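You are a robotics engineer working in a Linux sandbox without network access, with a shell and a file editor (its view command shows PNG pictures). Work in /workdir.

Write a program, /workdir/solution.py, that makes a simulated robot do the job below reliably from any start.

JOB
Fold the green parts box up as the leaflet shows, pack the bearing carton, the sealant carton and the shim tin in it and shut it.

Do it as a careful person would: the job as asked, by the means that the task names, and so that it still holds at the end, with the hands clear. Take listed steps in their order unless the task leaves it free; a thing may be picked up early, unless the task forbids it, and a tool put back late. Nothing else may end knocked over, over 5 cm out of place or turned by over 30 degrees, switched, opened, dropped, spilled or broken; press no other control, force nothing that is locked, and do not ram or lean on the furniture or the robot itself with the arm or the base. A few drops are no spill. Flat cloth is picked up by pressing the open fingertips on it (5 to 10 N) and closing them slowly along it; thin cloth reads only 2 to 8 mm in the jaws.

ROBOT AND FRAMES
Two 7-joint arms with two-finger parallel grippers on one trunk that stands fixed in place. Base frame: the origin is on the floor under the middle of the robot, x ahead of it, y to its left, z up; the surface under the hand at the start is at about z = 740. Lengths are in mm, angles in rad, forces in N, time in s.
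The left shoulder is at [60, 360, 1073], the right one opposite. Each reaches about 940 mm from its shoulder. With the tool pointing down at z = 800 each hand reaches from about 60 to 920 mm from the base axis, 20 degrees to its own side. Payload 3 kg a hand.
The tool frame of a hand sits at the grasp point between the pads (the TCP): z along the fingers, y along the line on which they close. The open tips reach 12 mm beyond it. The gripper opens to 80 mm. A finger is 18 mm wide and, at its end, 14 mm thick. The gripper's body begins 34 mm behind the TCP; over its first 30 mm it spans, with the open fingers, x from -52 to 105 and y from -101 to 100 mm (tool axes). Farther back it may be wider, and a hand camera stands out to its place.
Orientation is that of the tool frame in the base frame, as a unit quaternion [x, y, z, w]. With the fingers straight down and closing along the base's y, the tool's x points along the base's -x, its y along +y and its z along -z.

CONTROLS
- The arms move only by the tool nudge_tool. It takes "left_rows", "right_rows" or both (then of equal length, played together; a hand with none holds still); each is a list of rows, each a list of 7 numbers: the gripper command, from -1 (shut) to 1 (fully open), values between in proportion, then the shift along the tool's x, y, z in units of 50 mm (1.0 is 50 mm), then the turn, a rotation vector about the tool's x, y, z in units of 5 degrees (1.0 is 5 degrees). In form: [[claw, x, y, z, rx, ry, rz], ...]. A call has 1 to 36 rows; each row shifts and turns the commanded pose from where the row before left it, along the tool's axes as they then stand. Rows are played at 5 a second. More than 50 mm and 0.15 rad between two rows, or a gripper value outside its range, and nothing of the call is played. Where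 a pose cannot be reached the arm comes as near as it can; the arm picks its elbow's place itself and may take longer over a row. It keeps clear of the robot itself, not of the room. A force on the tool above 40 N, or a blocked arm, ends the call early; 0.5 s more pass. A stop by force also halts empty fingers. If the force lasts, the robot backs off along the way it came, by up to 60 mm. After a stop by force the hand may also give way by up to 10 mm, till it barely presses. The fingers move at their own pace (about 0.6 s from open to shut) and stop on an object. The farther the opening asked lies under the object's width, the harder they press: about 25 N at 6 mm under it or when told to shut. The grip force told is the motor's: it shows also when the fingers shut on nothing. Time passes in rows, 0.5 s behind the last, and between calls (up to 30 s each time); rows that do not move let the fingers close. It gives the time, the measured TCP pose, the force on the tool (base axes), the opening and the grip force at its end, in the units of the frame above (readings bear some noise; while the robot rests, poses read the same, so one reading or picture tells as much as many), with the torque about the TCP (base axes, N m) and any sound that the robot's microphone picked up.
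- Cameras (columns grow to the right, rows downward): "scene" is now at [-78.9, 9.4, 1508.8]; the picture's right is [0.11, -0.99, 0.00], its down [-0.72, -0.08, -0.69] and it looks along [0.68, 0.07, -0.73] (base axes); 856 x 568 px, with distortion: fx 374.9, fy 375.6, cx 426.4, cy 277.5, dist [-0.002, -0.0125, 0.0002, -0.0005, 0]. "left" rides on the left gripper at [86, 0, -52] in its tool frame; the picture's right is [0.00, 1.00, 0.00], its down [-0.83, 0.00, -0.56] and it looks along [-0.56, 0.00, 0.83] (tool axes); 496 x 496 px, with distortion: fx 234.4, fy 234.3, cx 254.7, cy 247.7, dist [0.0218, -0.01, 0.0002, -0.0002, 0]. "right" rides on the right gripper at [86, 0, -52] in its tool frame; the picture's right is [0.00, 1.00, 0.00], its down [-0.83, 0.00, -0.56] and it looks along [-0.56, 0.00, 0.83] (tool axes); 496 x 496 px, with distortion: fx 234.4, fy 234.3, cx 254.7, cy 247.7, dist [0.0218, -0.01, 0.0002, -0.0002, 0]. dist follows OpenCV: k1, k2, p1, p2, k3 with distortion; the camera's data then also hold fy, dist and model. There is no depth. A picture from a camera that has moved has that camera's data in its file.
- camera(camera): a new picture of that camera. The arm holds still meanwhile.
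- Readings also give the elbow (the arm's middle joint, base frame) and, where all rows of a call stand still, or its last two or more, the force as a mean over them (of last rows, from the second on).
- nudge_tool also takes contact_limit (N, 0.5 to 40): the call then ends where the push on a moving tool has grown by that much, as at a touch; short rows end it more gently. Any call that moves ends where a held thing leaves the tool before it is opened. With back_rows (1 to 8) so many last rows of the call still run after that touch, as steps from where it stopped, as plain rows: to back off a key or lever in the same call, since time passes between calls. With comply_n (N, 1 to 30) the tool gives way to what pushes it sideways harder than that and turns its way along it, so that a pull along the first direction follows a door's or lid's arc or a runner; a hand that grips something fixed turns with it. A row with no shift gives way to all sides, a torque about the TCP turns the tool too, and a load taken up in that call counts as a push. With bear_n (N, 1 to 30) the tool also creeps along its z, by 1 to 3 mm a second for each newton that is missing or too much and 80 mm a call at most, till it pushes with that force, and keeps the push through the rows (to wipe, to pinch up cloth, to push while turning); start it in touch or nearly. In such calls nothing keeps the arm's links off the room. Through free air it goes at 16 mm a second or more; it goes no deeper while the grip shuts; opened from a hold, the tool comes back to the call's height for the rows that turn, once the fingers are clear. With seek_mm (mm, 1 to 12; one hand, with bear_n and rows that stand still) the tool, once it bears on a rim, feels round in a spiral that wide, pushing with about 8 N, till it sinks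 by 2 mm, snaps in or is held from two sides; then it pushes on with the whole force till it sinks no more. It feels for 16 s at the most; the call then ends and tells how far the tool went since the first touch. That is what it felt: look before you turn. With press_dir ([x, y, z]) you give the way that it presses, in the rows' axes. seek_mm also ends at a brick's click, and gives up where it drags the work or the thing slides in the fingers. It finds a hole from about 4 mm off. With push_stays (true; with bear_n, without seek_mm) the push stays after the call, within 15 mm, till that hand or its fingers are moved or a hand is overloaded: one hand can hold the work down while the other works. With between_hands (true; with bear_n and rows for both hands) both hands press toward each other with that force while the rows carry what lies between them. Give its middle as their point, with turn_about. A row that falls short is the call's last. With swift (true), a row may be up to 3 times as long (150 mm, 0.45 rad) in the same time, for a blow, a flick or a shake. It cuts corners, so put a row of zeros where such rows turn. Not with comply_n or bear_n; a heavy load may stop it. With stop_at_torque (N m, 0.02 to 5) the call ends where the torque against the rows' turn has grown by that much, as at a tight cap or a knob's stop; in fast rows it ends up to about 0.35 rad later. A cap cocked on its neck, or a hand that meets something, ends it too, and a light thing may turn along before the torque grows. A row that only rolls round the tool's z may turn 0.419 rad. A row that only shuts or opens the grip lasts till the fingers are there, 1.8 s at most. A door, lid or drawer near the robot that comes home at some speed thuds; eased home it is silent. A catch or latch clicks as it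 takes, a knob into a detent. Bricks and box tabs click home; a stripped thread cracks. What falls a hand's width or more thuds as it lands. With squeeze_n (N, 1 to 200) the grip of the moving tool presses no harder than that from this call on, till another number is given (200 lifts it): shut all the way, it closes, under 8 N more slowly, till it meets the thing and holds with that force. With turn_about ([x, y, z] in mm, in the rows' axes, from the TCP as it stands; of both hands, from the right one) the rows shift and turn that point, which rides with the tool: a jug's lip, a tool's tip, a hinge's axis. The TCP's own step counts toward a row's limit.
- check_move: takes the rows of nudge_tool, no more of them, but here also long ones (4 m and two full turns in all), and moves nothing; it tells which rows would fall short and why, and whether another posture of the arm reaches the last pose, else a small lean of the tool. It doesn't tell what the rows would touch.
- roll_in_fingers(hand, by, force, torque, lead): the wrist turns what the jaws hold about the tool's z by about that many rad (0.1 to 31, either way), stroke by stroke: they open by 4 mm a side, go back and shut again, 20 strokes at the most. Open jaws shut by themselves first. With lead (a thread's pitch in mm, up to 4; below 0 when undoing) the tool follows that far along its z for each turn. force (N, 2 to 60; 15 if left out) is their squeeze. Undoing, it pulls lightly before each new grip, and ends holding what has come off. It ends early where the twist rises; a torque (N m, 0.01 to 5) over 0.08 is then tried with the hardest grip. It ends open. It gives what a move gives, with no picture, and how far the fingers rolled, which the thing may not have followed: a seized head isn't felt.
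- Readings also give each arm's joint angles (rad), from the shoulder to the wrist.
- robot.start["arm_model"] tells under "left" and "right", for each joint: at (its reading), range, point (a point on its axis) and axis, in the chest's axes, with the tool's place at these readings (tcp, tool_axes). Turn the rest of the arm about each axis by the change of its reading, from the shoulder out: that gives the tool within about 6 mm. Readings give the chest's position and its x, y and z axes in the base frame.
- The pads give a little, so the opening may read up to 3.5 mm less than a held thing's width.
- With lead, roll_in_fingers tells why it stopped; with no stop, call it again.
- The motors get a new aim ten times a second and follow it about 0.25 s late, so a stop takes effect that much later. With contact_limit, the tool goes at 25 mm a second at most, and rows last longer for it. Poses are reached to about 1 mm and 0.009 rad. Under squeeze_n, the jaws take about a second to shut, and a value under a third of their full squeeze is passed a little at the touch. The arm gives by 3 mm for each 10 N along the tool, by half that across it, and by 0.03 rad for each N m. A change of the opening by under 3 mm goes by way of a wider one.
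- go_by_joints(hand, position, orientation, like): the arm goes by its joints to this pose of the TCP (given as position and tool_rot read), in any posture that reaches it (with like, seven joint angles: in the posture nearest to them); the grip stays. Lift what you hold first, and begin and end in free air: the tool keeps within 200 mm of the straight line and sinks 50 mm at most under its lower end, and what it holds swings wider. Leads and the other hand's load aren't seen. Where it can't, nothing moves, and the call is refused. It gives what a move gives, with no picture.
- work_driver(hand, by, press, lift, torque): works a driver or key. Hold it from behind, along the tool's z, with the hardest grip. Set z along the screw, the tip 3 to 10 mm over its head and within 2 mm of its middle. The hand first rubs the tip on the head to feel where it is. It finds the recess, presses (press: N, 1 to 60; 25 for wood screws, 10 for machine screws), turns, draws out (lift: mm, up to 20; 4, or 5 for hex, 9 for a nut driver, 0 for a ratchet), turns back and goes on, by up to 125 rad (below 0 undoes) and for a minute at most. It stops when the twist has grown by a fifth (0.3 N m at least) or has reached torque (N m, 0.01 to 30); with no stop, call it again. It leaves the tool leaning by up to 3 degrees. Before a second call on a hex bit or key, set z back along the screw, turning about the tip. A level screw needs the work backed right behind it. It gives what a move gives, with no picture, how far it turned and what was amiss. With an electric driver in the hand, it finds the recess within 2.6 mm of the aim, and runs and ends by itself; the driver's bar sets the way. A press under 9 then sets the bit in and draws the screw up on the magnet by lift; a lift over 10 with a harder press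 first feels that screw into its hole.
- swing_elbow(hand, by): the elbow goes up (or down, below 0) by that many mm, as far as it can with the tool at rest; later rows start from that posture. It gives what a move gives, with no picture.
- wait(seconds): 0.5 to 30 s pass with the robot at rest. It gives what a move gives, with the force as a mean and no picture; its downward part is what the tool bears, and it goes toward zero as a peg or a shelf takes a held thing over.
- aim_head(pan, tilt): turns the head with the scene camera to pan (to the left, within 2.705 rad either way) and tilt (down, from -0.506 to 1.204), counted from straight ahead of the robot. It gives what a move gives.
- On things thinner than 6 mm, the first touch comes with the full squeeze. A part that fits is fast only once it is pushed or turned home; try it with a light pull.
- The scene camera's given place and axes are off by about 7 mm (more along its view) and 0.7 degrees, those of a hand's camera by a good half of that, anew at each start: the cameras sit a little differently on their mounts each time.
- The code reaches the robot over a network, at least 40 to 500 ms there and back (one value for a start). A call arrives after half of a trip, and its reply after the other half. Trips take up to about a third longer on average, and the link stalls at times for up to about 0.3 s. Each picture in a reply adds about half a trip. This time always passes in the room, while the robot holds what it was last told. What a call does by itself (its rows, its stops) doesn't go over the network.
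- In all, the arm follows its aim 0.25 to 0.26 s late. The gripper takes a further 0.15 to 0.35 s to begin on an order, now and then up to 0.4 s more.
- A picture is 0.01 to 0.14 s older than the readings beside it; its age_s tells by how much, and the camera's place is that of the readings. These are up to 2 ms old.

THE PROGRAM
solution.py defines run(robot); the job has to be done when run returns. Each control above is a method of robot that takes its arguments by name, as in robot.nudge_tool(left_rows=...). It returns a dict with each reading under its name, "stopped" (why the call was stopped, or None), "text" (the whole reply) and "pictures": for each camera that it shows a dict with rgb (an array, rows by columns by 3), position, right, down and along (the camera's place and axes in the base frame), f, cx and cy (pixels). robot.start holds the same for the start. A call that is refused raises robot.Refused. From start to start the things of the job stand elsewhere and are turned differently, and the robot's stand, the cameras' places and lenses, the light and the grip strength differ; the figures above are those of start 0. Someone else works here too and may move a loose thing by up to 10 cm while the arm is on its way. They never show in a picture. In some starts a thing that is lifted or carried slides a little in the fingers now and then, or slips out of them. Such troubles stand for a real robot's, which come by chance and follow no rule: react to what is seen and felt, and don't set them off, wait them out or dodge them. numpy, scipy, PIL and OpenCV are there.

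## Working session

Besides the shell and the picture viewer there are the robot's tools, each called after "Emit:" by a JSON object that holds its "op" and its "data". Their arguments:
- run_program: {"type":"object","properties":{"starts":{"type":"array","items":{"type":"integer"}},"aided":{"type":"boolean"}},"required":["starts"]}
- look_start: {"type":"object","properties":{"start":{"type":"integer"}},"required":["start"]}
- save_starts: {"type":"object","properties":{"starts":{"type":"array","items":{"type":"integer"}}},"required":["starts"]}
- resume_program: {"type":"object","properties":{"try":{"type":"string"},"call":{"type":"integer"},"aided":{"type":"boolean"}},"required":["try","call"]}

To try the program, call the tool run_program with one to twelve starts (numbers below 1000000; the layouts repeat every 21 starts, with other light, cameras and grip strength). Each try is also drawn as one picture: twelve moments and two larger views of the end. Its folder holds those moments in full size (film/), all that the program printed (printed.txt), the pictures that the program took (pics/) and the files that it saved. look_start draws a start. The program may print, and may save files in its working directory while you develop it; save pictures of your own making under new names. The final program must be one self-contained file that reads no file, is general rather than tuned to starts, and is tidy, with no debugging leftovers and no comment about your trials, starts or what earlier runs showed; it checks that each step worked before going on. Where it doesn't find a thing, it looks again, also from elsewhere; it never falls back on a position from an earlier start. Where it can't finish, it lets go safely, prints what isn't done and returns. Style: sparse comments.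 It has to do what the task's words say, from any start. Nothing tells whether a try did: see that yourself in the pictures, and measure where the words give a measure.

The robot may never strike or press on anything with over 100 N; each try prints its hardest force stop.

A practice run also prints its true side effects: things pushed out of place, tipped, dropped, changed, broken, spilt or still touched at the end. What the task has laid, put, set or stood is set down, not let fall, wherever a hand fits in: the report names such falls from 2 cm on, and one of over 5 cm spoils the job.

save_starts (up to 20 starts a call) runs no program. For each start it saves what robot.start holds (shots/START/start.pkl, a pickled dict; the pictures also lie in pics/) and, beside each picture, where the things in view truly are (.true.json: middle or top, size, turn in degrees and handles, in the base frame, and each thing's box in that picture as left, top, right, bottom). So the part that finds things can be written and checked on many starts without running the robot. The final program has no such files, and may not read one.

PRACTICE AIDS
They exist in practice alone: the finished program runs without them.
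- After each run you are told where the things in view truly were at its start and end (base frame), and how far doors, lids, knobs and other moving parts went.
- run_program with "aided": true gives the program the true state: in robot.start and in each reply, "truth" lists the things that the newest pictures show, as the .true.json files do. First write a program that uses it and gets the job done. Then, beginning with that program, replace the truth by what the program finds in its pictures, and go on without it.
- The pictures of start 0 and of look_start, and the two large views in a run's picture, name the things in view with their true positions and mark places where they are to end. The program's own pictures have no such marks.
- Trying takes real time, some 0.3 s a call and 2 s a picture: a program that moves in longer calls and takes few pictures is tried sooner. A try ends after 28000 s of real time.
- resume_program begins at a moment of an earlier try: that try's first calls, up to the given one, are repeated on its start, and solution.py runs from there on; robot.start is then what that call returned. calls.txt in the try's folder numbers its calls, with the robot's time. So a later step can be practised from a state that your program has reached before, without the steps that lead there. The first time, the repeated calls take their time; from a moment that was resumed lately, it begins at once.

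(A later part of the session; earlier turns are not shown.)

```bash
cd /workdir && cat src/c_fold.py
```

```text
FINGER = np.array([(x, y * max(14, 14 - (z + 7) * 2 / 3), z) for x in (-9, 9) for y in (-1, 1) for z in np.arange(TIP, -26, -2)])
BLANK_PLACE = Frame(640, 130, -2)
TRAY_PLACE = Frame(640, -35, -3)


class Pusher:
    """Poses of the shut fingers at a crease: r is measured outward from it, z up from the table."""

    def __init__(self, origin, out, along, R, drift=0):
        self.origin, self.out, self.along, self.R, self.drift = origin, out, along, R, drift

    def pose(self, r, z, roll=15, skew=0, corner=1):
        Q = turn(np.cross(UP, self.along), roll) * turn(np.cross(self.along, self.out), skew)
        side = corner * 14 * self.along
        return self.origin + r * self.out + z * UP + side - Q.apply(side - 9 * self.out - TIP * UP), Q * self.R, 0

    def on_flap(self, length, angle):
        r = length - 10
        if angle < 75:
            p, R, _ = self.pose(length * cosd(angle) - 2, length * sind(angle) - 12)
        else:
            p, R, _ = self.pose(r * cosd(angle), 1.5 + r * sind(angle) - 1.5 * cosd(angle))
        return p + np.interp(angle, [55, 90], [0, self.drift]) * self.along, R, 0


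def arc(start, end, step=7):
    return np.linspace(start, end, int(abs(end - start) / step) + 2)[1:]


def between(a, b, t):
    return Frame(*(a.origin + t * (b.origin - a.origin))[:2], a.yaw + t * (b.yaw - a.yaw))


class Folder:
    """Sees and folds the box."""

    def __init__(self, arms, eyes):
        self.arms, self.eyes = arms, eyes
        self.fit = BoxFinder()

    @property
    def box(self):
        return Frame(*self.fit.state[:3])

    def find_blank(self):
        """Find the flat blank, and calibrate both hand cameras on it from three sides. Returns those views."""
        arms, eyes, fit = self.arms, self.eyes, self.fit
        for attempt in range(3):
            if attempt:
                arms.fly({h: (vec(500, s * (200 + 120 * attempt), 1040), attitude(0), 80) for h, s in zip(HANDS, (1, -1))})
            for mount in eyes.mounts.values():
                mount[:] = 0
            views = eyes.views('scene', *HANDS)
            fit.state[:3] = 700, 200, 0
            fit.search(views, 260 + 60 * attempt, 20, 42 + 24 * attempt, 6)
            fit.search(views, 18, 6, 6, 2)
            lid, front = np.minimum(self.box.point(-20, 240), (660, 560, TABLE)), np.minimum(self.box.point(-20, -150), (660, 80, TABLE))
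            views = []
            for yaw, height in ((0, 230), (80, 160), (150, 200)):
                arms.fly({'left': (lid + height * UP, attitude(-yaw), 80), 'right': (front + height * UP, attitude(yaw), 80)}, slack=40)
                views += eyes.views(*HANDS)
            fit.search(views, 18, 6, 6, 2)
            if fit.refine(views, (16, 11, 7, 5, 4, 3), [eyes.mounts[h] for h in HANDS]) > 0.7:
                return views
        raise Trouble('the flat box was not found')

    def look(self, *creases):
        """Measure the box's place and angles; the named creases may have turned far."""
        fit, tall = self.fit, self.fit['back'] > 0.5 or 'back' in creases
        known = fit.state.copy()
        for attempt in range(3):
            fit.state = known.copy()
            spots = [('left', (-140, 200, 290), 0), ('right', (-140, -110, 290), 0)] if tall else [('left', (0, 235, 220), -90), ('right', (0, -110, 220), 90)]
            self.part()
            for hand, (u, v, z), yaw in spots[::-1] if self.box.local(self.arms.aim['right'][0])[1] > 50 else spots:
                p = drawn_in(hand, self.box.point(u + 20 * attempt, v, z + 35 * attempt))
                with suppress(Miss):
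                    self.arms.fly({hand: (p, self.box.tool(yaw), 80)}, z - 30, 40)
            views = self.eyes.views(*HANDS)
            if attempt:
                fit.search(views + self.eyes.views('scene'), 140, 14, 30, 5)
            if self.measure(views, creases) > 0.6:
                return
        raise Trouble('the box is no longer seen as it should be')

    def part(self):
        """Take the lifted hands apart, so that they can rise and turn freely."""
        aim = self.arms.aim
        short = 270 - (aim['left'][0] - aim['right'][0])[1]
        if short > 10:
            self.arms.play({h: [(aim[h][0] + vec(0, short * share, 0), aim[h][1])] for h, share in zip(HANDS, (0.3, -0.7))}, free=True)

    def measure(self, views, creases):
        fit = self.fit
        for _ in range(2):
            fit.search(views, 24, 6, 10, 2)
            fit.refine(views, (7, 4))
            for name in creases:
                if name == 'inner':
                    fit.swing(views, ('front', 'top', 'inner'), [(90, 80, 100), (35, 17, 6), *product(range(30, 75, 4), (30, 55), (45, 60, 75))])
                elif name == 'front':
                    fit.swing(views, ('front', 'top', 'inner'), [(0, 0, 0), *product(range(3, 75, 3), [17], [6])])
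                else:
                    fit.swing(views, [name], np.arange(-20 if name[0] == 'ear' else 0, 125, 3 if name in ('back', 'lid') else 5))
            quality = fit.refine(views, (5, 3, 3))
            if quality > 0.8:
                break
        return quality

    def back_off(self):
        arms = self.arms
        for hand in HANDS:
            if arms.width[hand] < 1.5 < arms.opening(hand):
                arms.grip(hand, 40)
            arms.shift(hand, max(TABLE + 130 - arms.aim[hand][0][2], 20) * UP, free=True)

    def achieve(self, what, done, act, *creases, tries=4):
        """Act and look, till it is done."""
        for _ in range(tries):
            if done():
                return
            try:
                act()
            except Miss:
                self.back_off()
            self.look(*creases)
        if not done():
            raise Trouble(what + ' did not work')

    def near(self, place, distance, spin):
        return np.linalg.norm(self.box.origin - place.origin) < distance and abs(self.box.yaw - place.yaw) < spin

    def hold(self, hand, u, v, R, force=28, draw=0.1):
        """Pin the card to the table with the fingertips."""
        arms, drop = self.arms, tip_drop(R)
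        arms.fly({hand: (self.box.point(u, v, drop + 12), R, 0)})
        p = self.box.point(u, v, drop + 1.5)
        arms.go(hand, p, R, step=4.5)
        # The arm gives outward under load; drawing it in cancels that.
        path = [(p + draw * force * inward(hand, p) * min(i / 4, 1), R) for i in range(9)]
        arms.play({hand: path}, press=-UP, bear_n=force, push_stays=True)
        if arms.force(hand)[2] < force / 2:
            raise Miss

    def let_go(self, hand):
        p, R = self.arms.aim[hand]
        self.arms.play({hand: [(p + 15 * UP, R), (p + 95 * UP, R)]}, free=True)

    def prise(self, hand, pusher, length, height, force):
        """Lift a flat flap by its edge: one corner of the fingertip starts it, the other steps under."""
        arms = self.arms
        arms.fly({hand: pusher.pose(length + 7, 8, 0, 5, -1)})
        arms.play({hand: [pusher.pose(length + 6, 2, 0, 5, -1)]}, step=3, free=True)
        arms.play({hand: [pusher.pose(length + 5, 0, 0, 5, -1), pusher.pose(length, 0, 0, 5, -1)]}, step=2.5)

        def reach(z):
            return np.sqrt(length ** 2 - z ** 2)
        path = [pusher.pose(length, 0, 0, 5, -1)] * 6
        path += [pusher.pose(reach(z), z, np.degrees(np.arcsin(z / 28)), 5, -1) for z in np.linspace(0, 7.2, 7)[1:]]
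        path += [pusher.pose(reach(7.2), 7.2, 15, skew, -1) for skew in (2.5, 0)]
        path += [pusher.pose(reach(7.2), 0, 15, skew) for skew in (-2.5, -5)]
        path += [pusher.pose(reach(z), z - 7.2, 15, -5) for z in np.linspace(9, height, 16)]
        self.bear_along(hand, pusher, path, force)

    def heave(self, hand, pusher, length, start, end, force, under=1.5):
        """Take a flap that stands a little off the table further up, with the finger well under its edge."""
        arms = self.arms
        clear = (arms.aim[hand][0] - pusher.pose(length + 4, 0)[0]) @ pusher.out
        arms.play({hand: [(arms.aim[hand][0] - min(clear, 0) * pusher.out, arms.aim[hand][1])]}, step=8, free=True)
        arms.play({hand: [pusher.pose(length + 4, under + 4), pusher.pose(length + 2, under)]}, step=8, free=True)
        path = [pusher.pose(length * cosd(a), under + length * (sind(a) - sind(start))) for a in np.linspace(start, end, 20)]
        arms.play({hand: path[:1]}, step=2)
        self.bear_along(hand, pusher, path[:1] * 6 + path[1:], force)

    def bear_along(self, hand, pusher, path, force):
        self.arms.play({hand: path}, press=-pusher.out, bear_n=force)
        if (path[-1][0] - self.arms.pose(hand)[0]) @ pusher.out > 32:
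            raise Miss

    def lift_flap(self, hand, pusher, length, angle):
        """Bring a flap up to about 55 degrees, or the finger to one that stands so already."""
        if angle < 9:
            self.prise(hand, pusher, length, 0.66 * length, 8.5)
        else:
            self.arms.fly({hand: pusher.pose(length + 6, 20)})
        if angle < 42:
            self.heave(hand, pusher, length, max(angle - 3, 14), 55, 6.8)

    def fold_flap(self, hand, pusher, length, angle, top):
        """Card springs back to about 0.6 of its bend, so the flap is held well past upright for a while."""
        arms = self.arms
        self.lift_flap(hand, pusher, length, angle)
        arms.play({hand: [pusher.on_flap(length, a) for a in arc(56, top)]}, step=12)
        arms.wait(7)
        arms.play({hand: [pusher.on_flap(length, a) for a in arc(top, 75, 10)] + [pusher.on_flap(length, 50)]})
        arms.shift(hand, 55 * UP, free=True)

    def carry(self):
        """Take the blank by its two ends and slide it to where both hands reach all of it."""
        arms, box, goal = self.arms, self.box, BLANK_PLACE

        def ends(box, gap, z):
            goals = {}
            for hand, u, v, yaw in (('left', 40, 386 + gap, -90), ('right', -40, -219 - gap, 90)):
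                R = box.tool(yaw, -15)
                goals[hand] = (box.point(u, v, z + tip_drop(R)), R, 0)
            return goals
        arms.fly(ends(box, 9, 10))
        arms.play({h: [g] for h, g in ends(box, 9, 2).items()}, step=4, free=True)
        arms.play({h: [ends(box, 7, 0.2)[h], ends(box, -2.5, 0.2)[h]] for h in HANDS}, step=3)
        n = int(np.linalg.norm(goal.origin - box.origin) / 12 + abs(goal.yaw - box.yaw) / 2) + 2
        arms.must({h: [ends(between(box, goal, t), -2.5, 0.2)[h] for t in np.linspace(0, 1, n)[1:]] for h in HANDS})
        arms.play({h: [ends(goal, 5, 0.5)[h]] for h in HANDS}, step=3)
        self.fit.state[:3] = *goal.origin[:2], goal.yaw
        arms.play({h: [ends(goal, 8, 95)[h]] for h in HANDS}, free=True)

    def place_blank(self):
        self.achieve('sliding the blank into reach', lambda: self.near(BLANK_PLACE, 25, 9), self.carry)

    def fold_side(self, su):
        self.place_blank()
        box, fit = self.box, self.fit
        hand, other = HANDS if su > 0 else HANDS[::-1]
        R = box.tool(-180 if su > 0 else 0)
        self.arms.fly({hand: (box.point(su * 160, su * 60, 110), R, 0)})
        if su > 0:
            self.hold(other, -30, -48, box.tool(0, 0, -20))
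        else:
            self.hold(other, 30, 42, box.tool(-180, 14, 17), draw=0.16)
        self.fold_flap(hand, Pusher(box.point(su * 91.5, su * 25), box.way(su, 0), box.way(0, su), R, 20), 53, fit['side', su], 163)
        fit['side', su], fit['ear', su, 1], fit['ear', su, -1] = 87, -14, -14
        self.let_go(other)

    def fold_ear(self, hand, su, sv, top):
        box, arms = self.box, self.arms
        R = box.tool(0, 0, sv * 20)
        hull = (box.R.inv() * R).apply(FINGER)

        def at(angle, height, spare=0):
            finger = hull[hull[:, 2] + tip_drop(R) + min(height, 18) < 54]
            swing = turn(UP, su * sv * angle)
            out = swing.apply([su, 0, 0])
            p = vec(su * 91.5, sv * 93, height + tip_drop(R)) + 42 * swing.apply([0, sv, 0])
            return box.point(*(p + (1.5 + spare - (finger @ out).min()) * out)), R, 0
        arms.fly({hand: at(-15, 14, 22)})
        arms.play({hand: [at(a, np.interp(a, [20, 100], [14, 18])) for a in arc(-15, top, 10)]}, contact_limit=10)
        arms.wait(4)
        path = [at(a, np.interp(a, [110, top], [14, 18])) for a in arc(top, 60, 10)]
        if sv < 0:
            # Bending the ear draws the side wall outward, so that is nudged upright again.
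            path += [(box.point(su * u, v, 18 + tip_drop(R)), R) for u, v in ((114, -122), (114, -76), (103, -76), (99, -76), (99, -76), (110, -76))]
        arms.play({hand: path + [(path[-1][0] + 75 * UP, R)]}, step=14, free=True)
        self.fit['ear', su, sv] = 84

    def fold_ears(self, sv):
        self.place_blank()
        box = self.box
        hand, other = HANDS if sv > 0 else HANDS[::-1]
        self.arms.fly({hand: (box.point(0, sv * 150, 120), box.tool(0, 0, sv * 20), 0)})
        self.hold(other, 0, -180 if sv > 0 else 135, box.tool(sv * 90, 0, -sv * 10), 24)
        for su in (1, -1):
            if self.fit['ear', su, sv] < 72:
                self.fold_ear(hand, su, sv, 146)
        self.let_go(other)

    def raise_front(self):
        box, arms, fit = self.box, self.arms, self.fit
        arms.fly({'right': (box.point(0, -230, 110), box.tool(90), 0)})
        self.hold('left', 0, 50, box.tool(0), 22)
        pusher = Pusher(box.point(0, -96.5), box.way(0, -1), box.way(-1, 0), box.tool(90))
        if fit['front'] < 9:
            self.prise('right', pusher, 111, 72, 4)
        self.heave('right', pusher, 111, 13, 55, 3.5, 6)
        arms.play({'right': [pusher.pose(110 * cosd(a) - 1.5, 110 * sind(a) - 20) for a in arc(56, 102, 5)]})
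        arms.play({'right': [pusher.pose(110 * cosd(a), 110 * sind(a) - 20) for a in arc(100, 45, 8)] + [pusher.pose(105, 100)]})
        fit['front'], fit['top'], fit['inner'] = 40, 17, 6
        self.let_go('left')

    def astride(self, s, z, w=56, lean=0):
        """The right hand over the front wall: its inner pad stands s inside the crease, that fingertip z over the table."""
        R = self.box.tool(0, 0, -lean)
        return self.box.point(0, -96.5 + s, z) - R.apply([0, w / 2, TIP]), R, w

    def roll_front(self):
        """One finger rolls the inner wall over the ears, and the jaws draw both walls together."""
        arms, fit, at = self.arms, self.fit, self.astride
        arms.clicks = 0
        arms.fly({'right': at(-110, 100)})
        self.hold('left', 0, 125, self.box.tool(-90, 0, 12), 24)
        if fit['top'] + fit['inner'] < 60:
            path = [at(-105, 60)] + [at(108 * cosd(180 - a) - 16, 108 * sind(a) - 14) for a in arc(50, 90, 8)]
            path += [at(42 * cosd(a) - 10, 57 + 42 * sind(a)) for a in arc(80, 35, 10)] + [at(33, 72), at(40, 65), at(42, 58), at(39, 51), at(32, 44)]
        else:
            # The wall is hooked over already: the outer finger raises it first.
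            path = [at(-70, 85, 76, 30), at(-20, 64, 76, 30), at(62, 78, 76, 30)] + [at(36, 63, 44, 30)] * 5 + [at(32, 44, 44)]
        fit['front'], fit['top'], fit['inner'] = 50, 35, 60
        # Spiralling in keeps the narrow top steep, so that the tabs pass over the floor.
        arms.must({'right': path + [at(25, 38), at(19, 34), at(19, 34)]}, step=7)
        for s, z, w, narrower in ((23, 33, 56, 44), (22, 31, 44, 33), (21, 28, 33, 23), (15, 24, 23, 14)):
            arms.go('right', *at(s, z, w), step=5)
            if arms.grip('right', narrower) > max(narrower + 5, 26):
                raise Miss
        self.let_go('left')

    def lock_front(self):
        """With both walls pinched, the palm presses on their top till the tabs click home."""
        arms, fit, at = self.arms, self.fit, self.astride
        if fit['front'] < 80:
            self.roll_front()
        else:
            arms.fly({'right': at(22, 24, 36)})
        for z, squeeze in ((17, 8), (19, 16), (22, 200)):
            arms.go('right', at(3.5, z, 0)[0])
            if arms.grip('right', 0, squeeze) < 11:
                break
        else:
            raise Miss
        arms.grip('right', 0, 8)
        arms.go('right', at(3.5, 9, 0)[0], step=3)
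        for force in (20, 30, 34, 35.5, 35.5, 35.5):
            arms.lean_on('right', force)
            arms.wait(0.5 if force < 32 else 3)
            if arms.clicks >= 2 and (force > 35 or arms.pose('right')[0][2] < TABLE + 22.6):
                break
        fit['front'], fit['top'], fit['inner'] = 90, 80, 100
        for su in (-1, 1):
            fit['side', su], fit['ear', su, -1] = 89.5, 90
        arms.go('right', at(3.5, 14, 0)[0], step=4)
        self.release_front(60)

    def release_front(self, width):
        self.arms.grip('right', width)
        self.arms.shift('right', 90 * UP, free=True)

    def drag(self):
        """Pull the tray by its front wall till the lid lies in reach of both hands."""
        box, arms, goal = self.box, self.arms, TRAY_PLACE
        arms.fly({'right': (box.point(0, -93, 75 + TIP), box.tool(0), 36)})
        arms.must({'right': [(box.point(0, -93, 22 + TIP), box.tool(0))]}, step=12, contact_limit=12)
        if not 6 < arms.grip('right', 0) < 13:
            raise Miss
        arms.must({'right': [(goal.point(0, -93, 22 + TIP), goal.tool(0))]}, step=15)
        self.fit.state[:3] = *goal.origin[:2], goal.yaw
        self.release_front(44)

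    def place_tray(self, distance=18):
        self.achieve('pulling the tray into reach', lambda: self.near(TRAY_PLACE, distance, 5.5), self.drag)

    def fold_wing(self, su):
        self.place_tray()
        box, angle = self.box, self.fit['wing', su]
        hand, other = HANDS if su > 0 else HANDS[::-1]
        R = box.tool(-180 if su > 0 else 0)
        self.arms.fly({'left': (box.point(100, 370, 130), box.tool(-180), 0)})
        if su > 0:
            self.hold(other, -48, 228, box.tool(0, -10, -21))
        else:
            self.arms.fly({'right': (box.point(-160, 150, 110), R, 0)})
            self.hold(other, 45, 285, box.tool(-180, 20, 20), draw=0.16)
        pusher = Pusher(box.point(su * 87.4, 256 + su * 24), box.way(su, 0), box.way(0, su), R, 10)
        self.fold_flap(hand, pusher, 44, angle, 158 if angle < 70 else 163)
        self.fit['wing', su] = 90
        self.let_go(other)

    def fold_tuck(self):
        """The flap is bent no further than needed: its spring is what holds the lid shut."""
        self.place_tray()
        box, arms = self.box, self.arms
        arms.fly({'left': (box.point(0, 400, 110), box.tool(-90), 0)})
        self.hold('right', 0, 194, box.tool(0, 0, -20))
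        pusher = Pusher(box.point(0, 332.5), box.way(0, 1), box.way(1, 0), box.tool(-90))
        self.lift_flap('left', pusher, 44.5, self.fit['flap'])
        R = box.tool(-90, 0, 12)

        def at(a):
            return box.point(0, 332.5 + 34 * cosd(a) + 1.5 * sind(a), 1.5 + 34 * sind(a)) - R.apply([-9, 0, TIP]), R, 0
        arms.play({'left': [pusher.on_flap(44.5, 68)] + [at(a) for a in arc(72, 112)]}, step=12)
        arms.wait(4)
        arms.play({'left': [at(a) for a in arc(112, 40, 10)]})
        arms.shift('left', 70 * UP, free=True)
        self.fit['flap'] = 65
        self.let_go('right')

    def hold_tray(self):
        """Press the tray down with the right palm across both side walls."""
        arms, R = self.arms, self.box.tool(90, 0, -15)
        p = self.box.point(0, -62, 54.5) - R.apply([20, 0, -34])
        arms.fly({'right': (p + 14 * UP, R, 0)})
        arms.go('right', p + 4 * UP, step=3)
        arms.touch('right', -8 * UP, 2)
        arms.stay('right', 9, press=-UP, bear_n=24, push_stays=True)

    def raise_back(self):
        """Lift the lid by its flap, kept taut so that the back wall's crease gives and not the lid's; then push it upright."""
        box, arms, fit = self.box, self.arms, self.fit
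        start, bend = fit['back'], fit['flap'] + 4

        def pinch(angle, flap, r=30, behind=0):
            span = np.interp(angle, [0, 25, 70], [236, 235.5, 234.5])
            way = vec(0, 96.5, 1.5) + span * vec(0, cosd(angle), sind(angle)) + r * vec(0, cosd(angle + flap), sind(angle + flap))
            R = box.tool(0, 0, 90 - angle - flap)
            return box.point(*way) - R.apply([0, behind, 0]), R

        def prop(angle, lean=None):
            """The farther pad of the open hand stands behind the lid's end."""
            wall, R = min(angle - 9, 90), box.tool(0, 0, np.interp(angle, [62, 100], [0, 25]) if lean is None else lean)
            end = box.point(0, 98 + 53.1 * cosd(wall) + 183 * cosd(angle), 1.5 + 53.1 * sind(wall) + 183 * sind(angle))
            return end - R.apply([0, 38, np.interp(angle, [35, 70], [6, 1])]), R, 76
        arms.fly({'left': (*pinch(start, bend, 75), 32)}, 95 + 4 * start)
        self.hold_tray()
        arms.play({'left': [pinch(start, bend)]}, step=10)
        if not 0.8 < arms.grip('left', 0) < 7:
            raise Miss
        for a0, a1 in ((start, 20), (20, 40), (40, 56)):
            arms.play({'left': [pinch(a, np.interp(a, [0, 56], [bend, 58])) for a in arc(a0, a1, 4)]})
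            SHOW(self, '  lift %.1f' % arms.opening('left'), 'left scene')
        arms.grip('left', 20)
        arms.play({'left': [(*pinch(56, 58, 24, w / 2 - 1.5), w) for w in (34, 48, 62, 76, 76, 76)]})
        SHOW(self, '  open', 'left')
        arms.play({'left': [prop(60, -20), prop(62)]}, step=8)
        SHOW(self, '  prop', 'left')
        arms.play({'left': [prop(a) for a in arc(62, 104, 4)]}, contact_limit=10)
        arms.wait(8)
        SHOW(self, '  up', 'left')
        arms.play({'left': [prop(a) for a in arc(104, 40, 3)]}, free=True)
        SHOW(self, '  down', 'left')
        p, R = arms.aim['left']
        arms.play({'left': [(p + box.way(0, 25, -8), R), (p + box.way(0, 25, 90), R)]}, step=10, free=True)
        fit['back'], fit['lid'] = 45, 2
        self.let_go('right')

    def fold(self):
        """Steps 2 to 7 of the leaflet."""
        fit = self.fit
        self.place_blank()
        for su in (-1, 1):
            self.achieve('folding a side up', lambda: fit['side', su] > 80, lambda: self.fold_side(su), ('side', su))
        for sv in (1, -1):
            self.achieve('folding the ears in', lambda: min(fit['ear', su, sv] for su in (-1, 1)) >= 72, lambda: self.fold_ears(sv),
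                         ('ear', -1, sv), ('ear', 1, sv))
        self.achieve('raising the front wall', lambda: fit['front'] > 28, self.raise_front, 'front')
        self.achieve('locking the front wall', lambda: fit['front'] > 83 and self.arms.clicks >= 2, self.lock_front, 'inner')
        for su in (-1, 1):
            self.achieve('folding a wing up', lambda: fit['wing', su] > 85, lambda: self.fold_wing(su), ('wing', su))
        self.achieve('folding the flap up', lambda: fit['flap'] > 52, self.fold_tuck, 'flap')
        self.achieve('raising the back wall', lambda: fit['back'] > 27, self.raise_back, 'back', 'lid')

    def lid_pose(self, angle, reach):
        """The open left hand with its nearer finger on the lid, reach from the crease; angle 0 is flat open, 180 shut."""
        wall = min(angle - 6, 90)
        R = self.box.tool(0, 0, np.interp(angle, [45, 90], [35, 25]))
        normal = self.box.way(0, sind(angle), -cosd(angle))
        p = self.box.point(0, 96.5 + 53.1 * cosd(wall) + reach * cosd(angle), 1.5 + 53.1 * sind(wall) + reach * sind(angle))
        p = p + 1.5 * normal - R.apply([0, -54, TIP])
        return p + max(0, -R.apply([0, 14, 0]) @ normal) * normal, R, 80

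    def shut_lid(self):
        """The left hand swings the lid over and ends with a finger behind the back wall; the right tucks the flap in."""
        box, arms, fit = self.box, self.arms, self.fit

        def lid(gap):
            return self.lid_pose(180 - gap, min(172, 82.5 / cosd(min(gap, 89))))

        def flap(gap, angle, r):
            R = box.tool(90, 0, -25)
            hinge = vec(0, 96.5 - 183 * cosd(gap), 54.6 + 183 * sind(gap))
            p = hinge + r * vec(0, -cosd(gap - angle), sind(gap - angle)) + 1.5 * vec(0, sind(gap - angle), cosd(gap - angle))
            return box.point(*p) - R.apply([-9, 0, TIP]), R, 0
        start = max(fit['back'] + fit['lid'] - 12, 25)
        arms.fly({'right': (box.point(0, -185, 110), box.tool(90, 0, -25), 0)})
        arms.fly({'left': self.lid_pose(start, 235)}, 280)
        arms.play({'left': [self.lid_pose(start, 172)] + [lid(gap) for gap in arc(180 - start, 80, 5)]}, step=15)
        SHOW(self, '  80', 'left')
        last = 80
        for gap in (58, 46, 34, 18):
            arms.play({'left': [lid(g) for g in arc(last, gap, 2)]}, contact_limit=8)
            SHOW(self, '  %d' % gap, 'right')
            last = gap
        arms.play({'right': [flap(18, a, 32) for a in arc(35, 104, 6)]}, contact_limit=10)
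        SHOW(self, '  flap', 'right')
        gaps = arc(18, 11, 1)
        arms.play({'left': [lid(g) for g in gaps], 'right': [flap(g, 104, np.interp(g, [11, 18], [20, 32])) for g in gaps]})
        SHOW(self, '  in', 'right')
        arms.shift('right', box.way(0, -25, 30))
        SHOW(self, '  free', 'right')
        arms.play({'left': [lid(g) for g in arc(11, -3, 1)]}, contact_limit=12)
        SHOW(self, '  shut', 'right')
        arms.wait(10)
        arms.shift('left', box.way(0, 20, 80))
        SHOW(self, '  off', 'right')
        fit['back'], fit['lid'], fit['flap'] = 90, 88, 90

    def shut(self):
        self.achieve('shutting the lid', lambda: self.fit['back'] + self.fit['lid'] > 175, self.shut_lid, 'lid', tries=1)
```

```bash
cd /workdir && cat src/b_see.py
```

```text
def mirrored(half):
    return half + [(-u, v) for u, v in half[::-1]]


def cut_pattern():
    """The flat blank. For each panel: its parent, a point on its crease, the way it runs from there, its outline."""
    panels = {
        'floor': (None, (0, 0), (0, 1), mirrored([(91.5, -96.5), (91.5, 96.5)])),
        'front': ('floor', (0, -96.5), (0, -1), mirrored([(92.5, -96.5), (92.5, -149.5)])),
        'top': ('front', (0, -149.5), (0, -1), mirrored([(88.5, -149.5), (88.5, -156.2)])),
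        'inner': ('top', (0, -156.2), (0, -1), mirrored([(87.2, -156.2), (87.2, -207.6), (66, -207.6), (66, -210.6), (34, -210.6), (34, -207.6)])),
        'back': ('floor', (0, 96.5), (0, 1), mirrored([(92.5, 96.5), (92.5, 149.6)])),
        'lid': ('back', (0, 149.6), (0, 1), mirrored([(87.4, 149.6), (87.4, 332.5)])),
        'flap': ('lid', (0, 332.5), (0, 1), mirrored([(82, 332.5), (70, 376.6)])),
    }
    for su in (-1, 1):
        panels['side', su] = ('floor', (su * 91.5, 0), (su, 0), [(su * u, v) for u, v in ((91.5, -93), (144.1, -93), (144.1, 93), (91.5, 93))])
        wing = (87.4, 156), (102.4, 161), (117.4, 178), (131.4, 206), (131.4, 308), (87.4, 325)
        panels['wing', su] = ('lid', (su * 87.4, 0), (su, 0), [(su * u, v) for u, v in wing])
        for sv in (-1, 1):
            ear = (95, 93), (142.3, 93), (142.3, 134), (131.7, 153.2), (95, 153.2)
            panels['ear', su, sv] = (('side', su), (0, sv * 93), (0, sv), [(su * u, sv * v) for u, v in ear])
    return panels


class Card:
    """The blank as hinged panels. A state is x, y, yaw and then each crease's angle."""
    PANELS = cut_pattern()
    NAMES = list(PANELS)

    def __init__(self):
        self.planes, samples = [], []
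        for k, (_, crease, way, outline) in enumerate(self.PANELS.values()):
            outline = np.array(outline, float)
            self.planes.append(ConvexHull(outline).equations)
            sense = np.sign(cv2.contourArea(outline.astype(np.float32), True))
            for a, b in zip(outline, np.roll(outline, -1, axis=0)):
                length = np.linalg.norm(b - a)
                along = (b - a) / length
                out = sense * vec(along[1], -along[0])
                for t in np.linspace(2.5, length - 2.5, int(length / 5)) * (length > 10):
                    p = a + t * along
                    samples += [(k, (*p, z), (*along, 0), (*out, 0), (0, 0, z - 1.5), not self.covers(p + 0.5 * out)) for z in (0, 3)] if length > 10 else []
        self.panel, self.point, self.along, self.out, self.face, self.cut = map(np.array, zip(*samples))

    def covers(self, p):
        return any(cv2.pointPolygonTest(np.float32(outline), tuple(p), False) > 0 for *_, outline in self.PANELS.values())

    def place(self, state):
        Rs, ts = [turn(UP, state[2]).as_matrix()], [vec(*state[:2], TABLE)]
        for (parent, crease, way, _), angle in zip(list(self.PANELS.values())[1:], state[3:]):
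            k, R, pivot = self.NAMES.index(parent), turn((way[1], -way[0], 0), angle).as_matrix(), vec(*crease, 1.5)
            Rs.append(Rs[k] @ R)
            ts.append(ts[k] + Rs[k] @ (pivot - R @ pivot))
        return np.array(Rs), np.array(ts)

    def points(self, state, pick, offset=0):
        Rs, ts = self.place(state)
        return np.einsum('nij,nj->ni', Rs[self.panel[pick]], self.point[pick] + offset) + ts[self.panel[pick]]

    def visible(self, state, view, pick, anywhere=False):
        """Those of the picked rim points at which the camera should see the green end."""
        Rs, ts = self.place(state)
        eyes = np.einsum('kji,kj->ki', Rs, view.position - ts)
        sight = eyes[self.panel[pick]] - self.point[pick]
        span = np.linalg.norm(sight, axis=1)
        facing = (sight * self.face[pick]).sum(axis=1) > 0.1 * span
        cut_shows = self.cut[pick] & (3 * view.picture['f'] * (sight * self.out[pick]).sum(axis=1) > 0.8 * span ** 2)
        pick, cut_shows = pick[facing], cut_shows[facing]

        def met(offset, nearest):
            P, hits = self.points(state, pick, offset), np.zeros(len(pick), bool)
            for k, (R, t, eye, planes) in enumerate(zip(Rs, ts, eyes, self.planes)):
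                Q = (P - t) @ R
                share = (1.5 - Q[:, 2]) / (eye[2] - Q[:, 2] + 1e-9)
                hit = Q[:, :2] + share[:, None] * (eye[:2] - Q[:, :2])
                hits |= (self.panel[pick] != k) & (share > nearest) & (share < 1) & ((hit @ planes[:, :2].T + planes[:, 2]).max(axis=1) < 1.5)
            return hits
        out = self.out[pick]
        bare = ~met(3.5 * out, -np.inf) | (cut_shows & ~met(2 * out - self.face[pick], -0.002))
        return pick[bare & ~met(0, 0.002) & (anywhere | view.shows(self.points(state, pick)))]


class View:
    def __init__(self, camera, picture, mount):
        self.camera, self.picture, self.mount = camera, picture, mount
        self.position = vec(*picture['position'])
        self.axes = np.array([picture[k] for k in ('right', 'down', 'along')], float)
        self.rgb = cv2.GaussianBlur(np.float32(picture['rgb']), (0, 0), 0.7)
        # Hues are measured against the bench's wood, so that light and colour cast drop out.
        r, g, b = cv2.split(np.log(self.rgb + 8))
        warm, yellow = r - g, g - b
        wood = (warm > 0.02) & (warm < 0.45) & (yellow > 0.15) & (yellow < 0.7)
        warm0, yellow0, light0 = [np.median(c[wood]) for c in (warm, yellow, g)] if wood.mean() > 0.02 else (0.15, 0.27, 5)
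        warm, yellow, light = warm - warm0, yellow - yellow0, g - light0

        def over(*terms):
            return np.clip(0.5 + 6 * np.minimum.reduce(terms), 0, 1)
        self.green = np.clip(np.minimum((-warm - 0.12) / 0.3, (yellow + 0.3) / 0.15), 0, 1)
        orange = np.maximum(over(warm - 0.25, yellow - 0.02), over(warm - 0.11, yellow + 0.2 - 0.33 * warm, warm - yellow - 0.06))
        self.colours = {'orange': orange, 'red': over(warm - 0.16, 0.3 * warm - yellow - 0.21), 'blue': over(-warm - 0.2, -yellow - 0.38),
                        'white': over(-yellow - 0.12, 0.3 - np.abs(warm + 0.14), light + 0.5)}

    def rays(self, P):
        c = Rot.from_rotvec(np.radians(self.mount[3:])).apply((P - self.position) @ self.axes.T - self.mount[:3])
        return np.clip(c[:, :2] / np.maximum(c[:, 2:], 1e-3), -2, 2)

    def pixels(self, P):
        pic, (x, y) = self.picture, self.rays(P).T
        k1, k2, p1, p2, k3 = pic.get('dist', (0,) * 5)
        r = x * x + y * y
        s = 1 + r * (k1 + r * (k2 + r * k3))
        return np.stack([pic['f'] * (x * s + 2 * p1 * x * y + p2 * (r + 2 * x * x)) + pic['cx'],
                         pic.get('fy', pic['f']) * (y * s + p1 * (r + 2 * y * y) + 2 * p2 * x * y) + pic['cy']], axis=1)

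    def shows(self, P):
        """Within the picture and, for a hand's camera, not behind the open fingers."""
        (x, y), q = self.rays(P).T, self.pixels(P)
        inside = (q > 4).all(axis=1) & (q < vec(*self.green.shape[::-1]) - 5).all(axis=1) & (np.hypot(x, y) < 1.5)
        return inside & ((self.camera == 'scene') | (y < 0.24) | ((np.abs(x) < 0.25 + 0.3 * y) & (y < 0.88)))

    def sample(self, image, q):
        return map_coordinates(image, [q[..., 1], q[..., 0]], order=1, mode='nearest')

    def border(self, q, normal, window):
        """How far along each normal the green ends (pixels); nan where it doesn't within the window."""
        steps = np.arange(-window - 2, window + 2.1, 0.5)
        line = q[:, None] + steps[:, None] * normal[:, None]
        green, tint = self.sample(self.green, line), self.sample(self.rgb[..., 1] - self.rgb[..., 0], line)
        drop = (tint[:, :-2] - tint[:, 2:])[:, 3:-3]
        ends = (green[:, :-8] > 0.6) & (np.minimum(green[:, 6:-2], green[:, 8:]) < 0.4)
        ends &= (drop >= np.roll(drop, 1, axis=1)) & (drop >= np.roll(drop, -1, axis=1)) & (drop > 1.5)
        ends[:, [0, -1]] = False
        i, rows = np.argmin(np.where(ends, np.abs(steps[4:-4]), np.inf), axis=1), np.arange(len(q))
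        a, b, c = drop[rows, i - 1], drop[rows, i], drop[rows, (i + 1) % drop.shape[1]]
        return np.where(ends[rows, i], steps[4:-4][i] + 0.25 * (a - c) / np.minimum(a - 2 * b + c, -1e-6), np.nan)


class BoxFinder:
    """Fits the hinged panels to the rims of the green in the pictures."""

    def __init__(self):
        self.card = Card()
        self.state = np.zeros(2 + len(Card.NAMES))

    def index(self, name):
        return 2 + Card.NAMES.index(name)

    def __getitem__(self, name):
        return self.state[self.index(name)]

    def __setitem__(self, name, angle):
        self.state[self.index(name)] = angle

    def match(self, state, view, window, pick=None):
        card = self.card
        pick = card.visible(state, view, np.arange(len(card.cut)) if pick is None else pick)
        q = view.pixels(card.points(state, pick))
        along = view.pixels(card.points(state, pick, card.along[pick])) - q
        normal = np.stack([along[:, 1], -along[:, 0]], axis=1) / np.linalg.norm(along, axis=1, keepdims=True)
        normal *= np.sign(((view.pixels(card.points(state, pick, card.out[pick])) - q) * normal).sum(axis=1, keepdims=True))
        return pick, q, normal, view.border(q, normal, window)

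    def search(self, views, reach, step, spin, turn_step):
        """Try a grid of places and turns for the one with green just inside the rims and none just outside."""
        card, state = self.card, self.state
        centre = Frame(*state[:3]).point(0, 85)
        shifts = np.array([(x, y, 0) for x, y in product(np.arange(-reach, reach + 1, step), repeat=2)], float)
        spins = np.arange(-spin, spin + 0.1, turn_step)
        score = np.zeros((len(spins), len(shifts)))
        for view in views:
            pick = card.visible(state, view, np.arange(len(card.cut)), anywhere=True)[::3]
            for sign, (i, angle) in product((1, -1), enumerate(spins)):
                P = turn(UP, angle).apply(card.points(state, pick, -sign * (step * 0.7 + 2) * card.out[pick]) - centre) + centre
                q = view.pixels((P + shifts[:, None]).reshape(-1, 3))
                score[i] += sign * view.sample(view.green, q).reshape(len(shifts), -1).sum(axis=1)
        i, j = np.unravel_index(score.argmax(), score.shape)
        state[:2] = (centre + shifts[j] + turn(UP, spins[i]).apply(Frame(*state[:3]).origin - centre))[:2]
        state[2] += spins[i]

    def swing(self, views, names, options):
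        """Set these creases to that of the options which the rims beyond them agree with best."""
        card, ks = self.card, [self.index(name) for name in names]
        state = self.state.copy()
        state[ks] += 10
        rim = np.flatnonzero(np.linalg.norm(card.points(state, slice(None)) - card.points(self.state, slice(None)), axis=1) > 1.5)
        options, scores = [self.state[ks], *options], []
        for state[ks] in options:
            scores.append(sum(np.nan_to_num(1 - (self.match(state, v, 3, rim)[3] / 3.5) ** 2, nan=-0.6).sum() for v in views))
        scores[0] += 3
        self.state[ks] = options[int(np.argmax(scores))]

    def refine(self, views, windows=(7, 4, 3, 3), mounts=()):
        """Least squares on the state, and on the cameras' mounts if these are given. Returns the share of the rim that fits."""
        n = len(self.state)
        x = prior = np.concatenate([self.state, np.zeros(6 * len(mounts))])
        spread = np.array([50, 50, 20] + [2.5 if abs(self[k]) > 0.5 and k != 'top' else 0.01 for k in Card.NAMES[1:]] + [3, 3, 3, 0.4, 0.4, 0.4] * len(mounts))
        for window in windows:
            matches = []
            for view in views:
                pick, q, normal, off = self.match(x[:n], view, window)
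                ok = np.isfinite(off)
                matches.append((view, pick[ok], q[ok] + off[ok, None] * normal[ok], normal[ok]))

            def errors(x):
                for mount, values in zip(mounts, x[n:].reshape(-1, 6)):
                    mount[:] = values
                P = self.card.points(x[:n], slice(None))
                return np.concatenate([((v.pixels(P[pick]) - q) * normal).sum(axis=1) for v, pick, q, normal in matches] + [(x - prior) / spread])
            x = least_squares(errors, x, bounds=(prior - 4 * spread, prior + 4 * spread), loss='soft_l1', f_scale=0.7, x_scale=spread, max_nfev=7).x
            errors(x)
        self.state = x[:n]
        seen = np.concatenate([np.abs(self.match(self.state, view, 2)[3]) < 1.4 for view in views])
        return seen.mean() if len(seen) > 40 else 0


THINGS = {'sealant carton': ((115, 32, 21), 'orange'), 'bearing carton': ((52, 52, 19), 'blue'), 'shim tin': ((53, 53, 19), 'red')}
BENCH = np.stack(np.meshgrid(np.arange(440, 1100, 4.0), np.arange(-520, 760, 4.0), [TABLE], indexing='ij'), axis=-1)[:, :, 0]


def from_above(view, image, height=0):
    """The image laid onto a level plane over the bench; nan where the view doesn't reach."""
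    P = BENCH.reshape(-1, 3) + height * UP
    return np.where(view.shows(P), view.sample(image, view.pixels(P)), np.nan).reshape(BENCH.shape[:2])


def outline(name, margin, n=28):
    """Points round a thing's top; for the tin, round its label."""
    ring = np.stack([cosd(np.arange(n) * 360 / n), sind(np.arange(n) * 360 / n)], axis=1)
    if name == 'shim tin':
        return ring * (22 + margin)
    return ring / np.abs(ring).max(axis=1, keepdims=True) * (vec(*THINGS[name][0][:2]) / 2 + margin)


def likeness(view, name, poses, floor, margin):
    """How well the thing's colours fill its top and end at its rim, for each (x, y, yaw); 1 at best."""
    (_, _, height), colour = THINGS[name]
    own = view.colours[colour]
    body = own if name == 'shim tin' else np.maximum(own, view.colours['white'])
    c, s = cosd(poses[:, 2:]), sind(poses[:, 2:])

    def read(image, points, z):
        x, y = poses[:, :1] + c * points[:, 0] - s * points[:, 1], poses[:, 1:2] + s * points[:, 0] + c * points[:, 1]
        P = np.stack([x, y, np.full_like(x, TABLE + floor + z)], axis=-1).reshape(-1, 3)
        return np.where(view.shows(P), view.sample(image, view.pixels(P)), 0.4 * (image is body)).reshape(x.shape)
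    inner, outer = outline(name, -margin), outline(name, margin)
    beyond = np.minimum(read(body, outer, 0), read(body, outer, height))
    tint = read(own, np.concatenate([inner * 0.5, inner * 0.85]), height).mean(axis=1)
    return (read(body, inner, height).mean(axis=1) - beyond.mean(axis=1)) * np.minimum(tint / 0.25, 1)


def find_thing(view, name, floor=0):
    """(likeness, x, y, yaw) of the best match for the thing in this view."""
    (length, width, height), colour = THINGS[name]
    mask = cv2.morphologyEx(np.uint8(from_above(view, view.colours[colour], floor + height) > 0.5), cv2.MORPH_CLOSE, np.ones((3, 3)))
    _, _, stats, centres = cv2.connectedComponentsWithStats(mask)
    yaws = [0] if name == 'shim tin' else np.arange(0, 90 if length == width else 180, 9)
    found = [(0, 0, 0, 0)]
    for area, centre in zip(stats[1:, 4] * 16, centres[1:]):
        if 0.15 < area / (length * width) < 3:
            x, y = BENCH[0, 0, :2] + 4 * centre[::-1]
            poses = np.array(list(product(x + np.arange(-24, 25, 4), y + np.arange(-24, 25, 4), yaws)))
            best = poses[likeness(view, name, poses, floor, 4).argmax()]
            poses = best + np.array(list(product(np.arange(-4, 5), np.arange(-4, 5), np.arange(-7.5, 8, 1.5) * (len(yaws) > 1))))
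            fine, wide = likeness(view, name, poses, floor, 2), likeness(view, name, poses, floor, 3.5)
            found.append((wide.max(), *np.average(poses, axis=0, weights=np.exp(40 * (fine + wide - (fine + wide).max())))))
    return max(found)


def room_map(views, box):
    """How far each spot of the bench is from anything big and white or green that isn't the blank: the leaflets."""
    maps = np.array([from_above(v, np.maximum(v.colours['white'], v.green)) for v in views])
    solid = np.nansum(maps, axis=0) > 0.5 * np.maximum(np.isfinite(maps).sum(axis=0), 1)
    u, v, _ = box.local(BENCH.reshape(-1, 3)).T
    solid &= ((np.abs(u) > 160) | (v < -225) | (v > 392)).reshape(solid.shape) & (BENCH[..., 0] > 800)
    _, labels, stats, _ = cv2.connectedComponentsWithStats(cv2.morphologyEx(np.uint8(solid), cv2.MORPH_OPEN, np.ones((7, 7))))
    return 4 * cv2.distanceTransform(np.uint8((labels == 0) | (stats[labels, 4] < 300)), cv2.DIST_L2, 3).clip(0, 500)


class Eyes:
    def __init__(self, robot):
        self.robot = robot
        self.mounts = {camera: np.zeros(6) for camera in (*HANDS, 'scene')}

    def views(self, *cameras):
        return [View(c, self.robot.camera(camera=c)['pictures'][c], self.mounts[c]) for c in cameras]
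```

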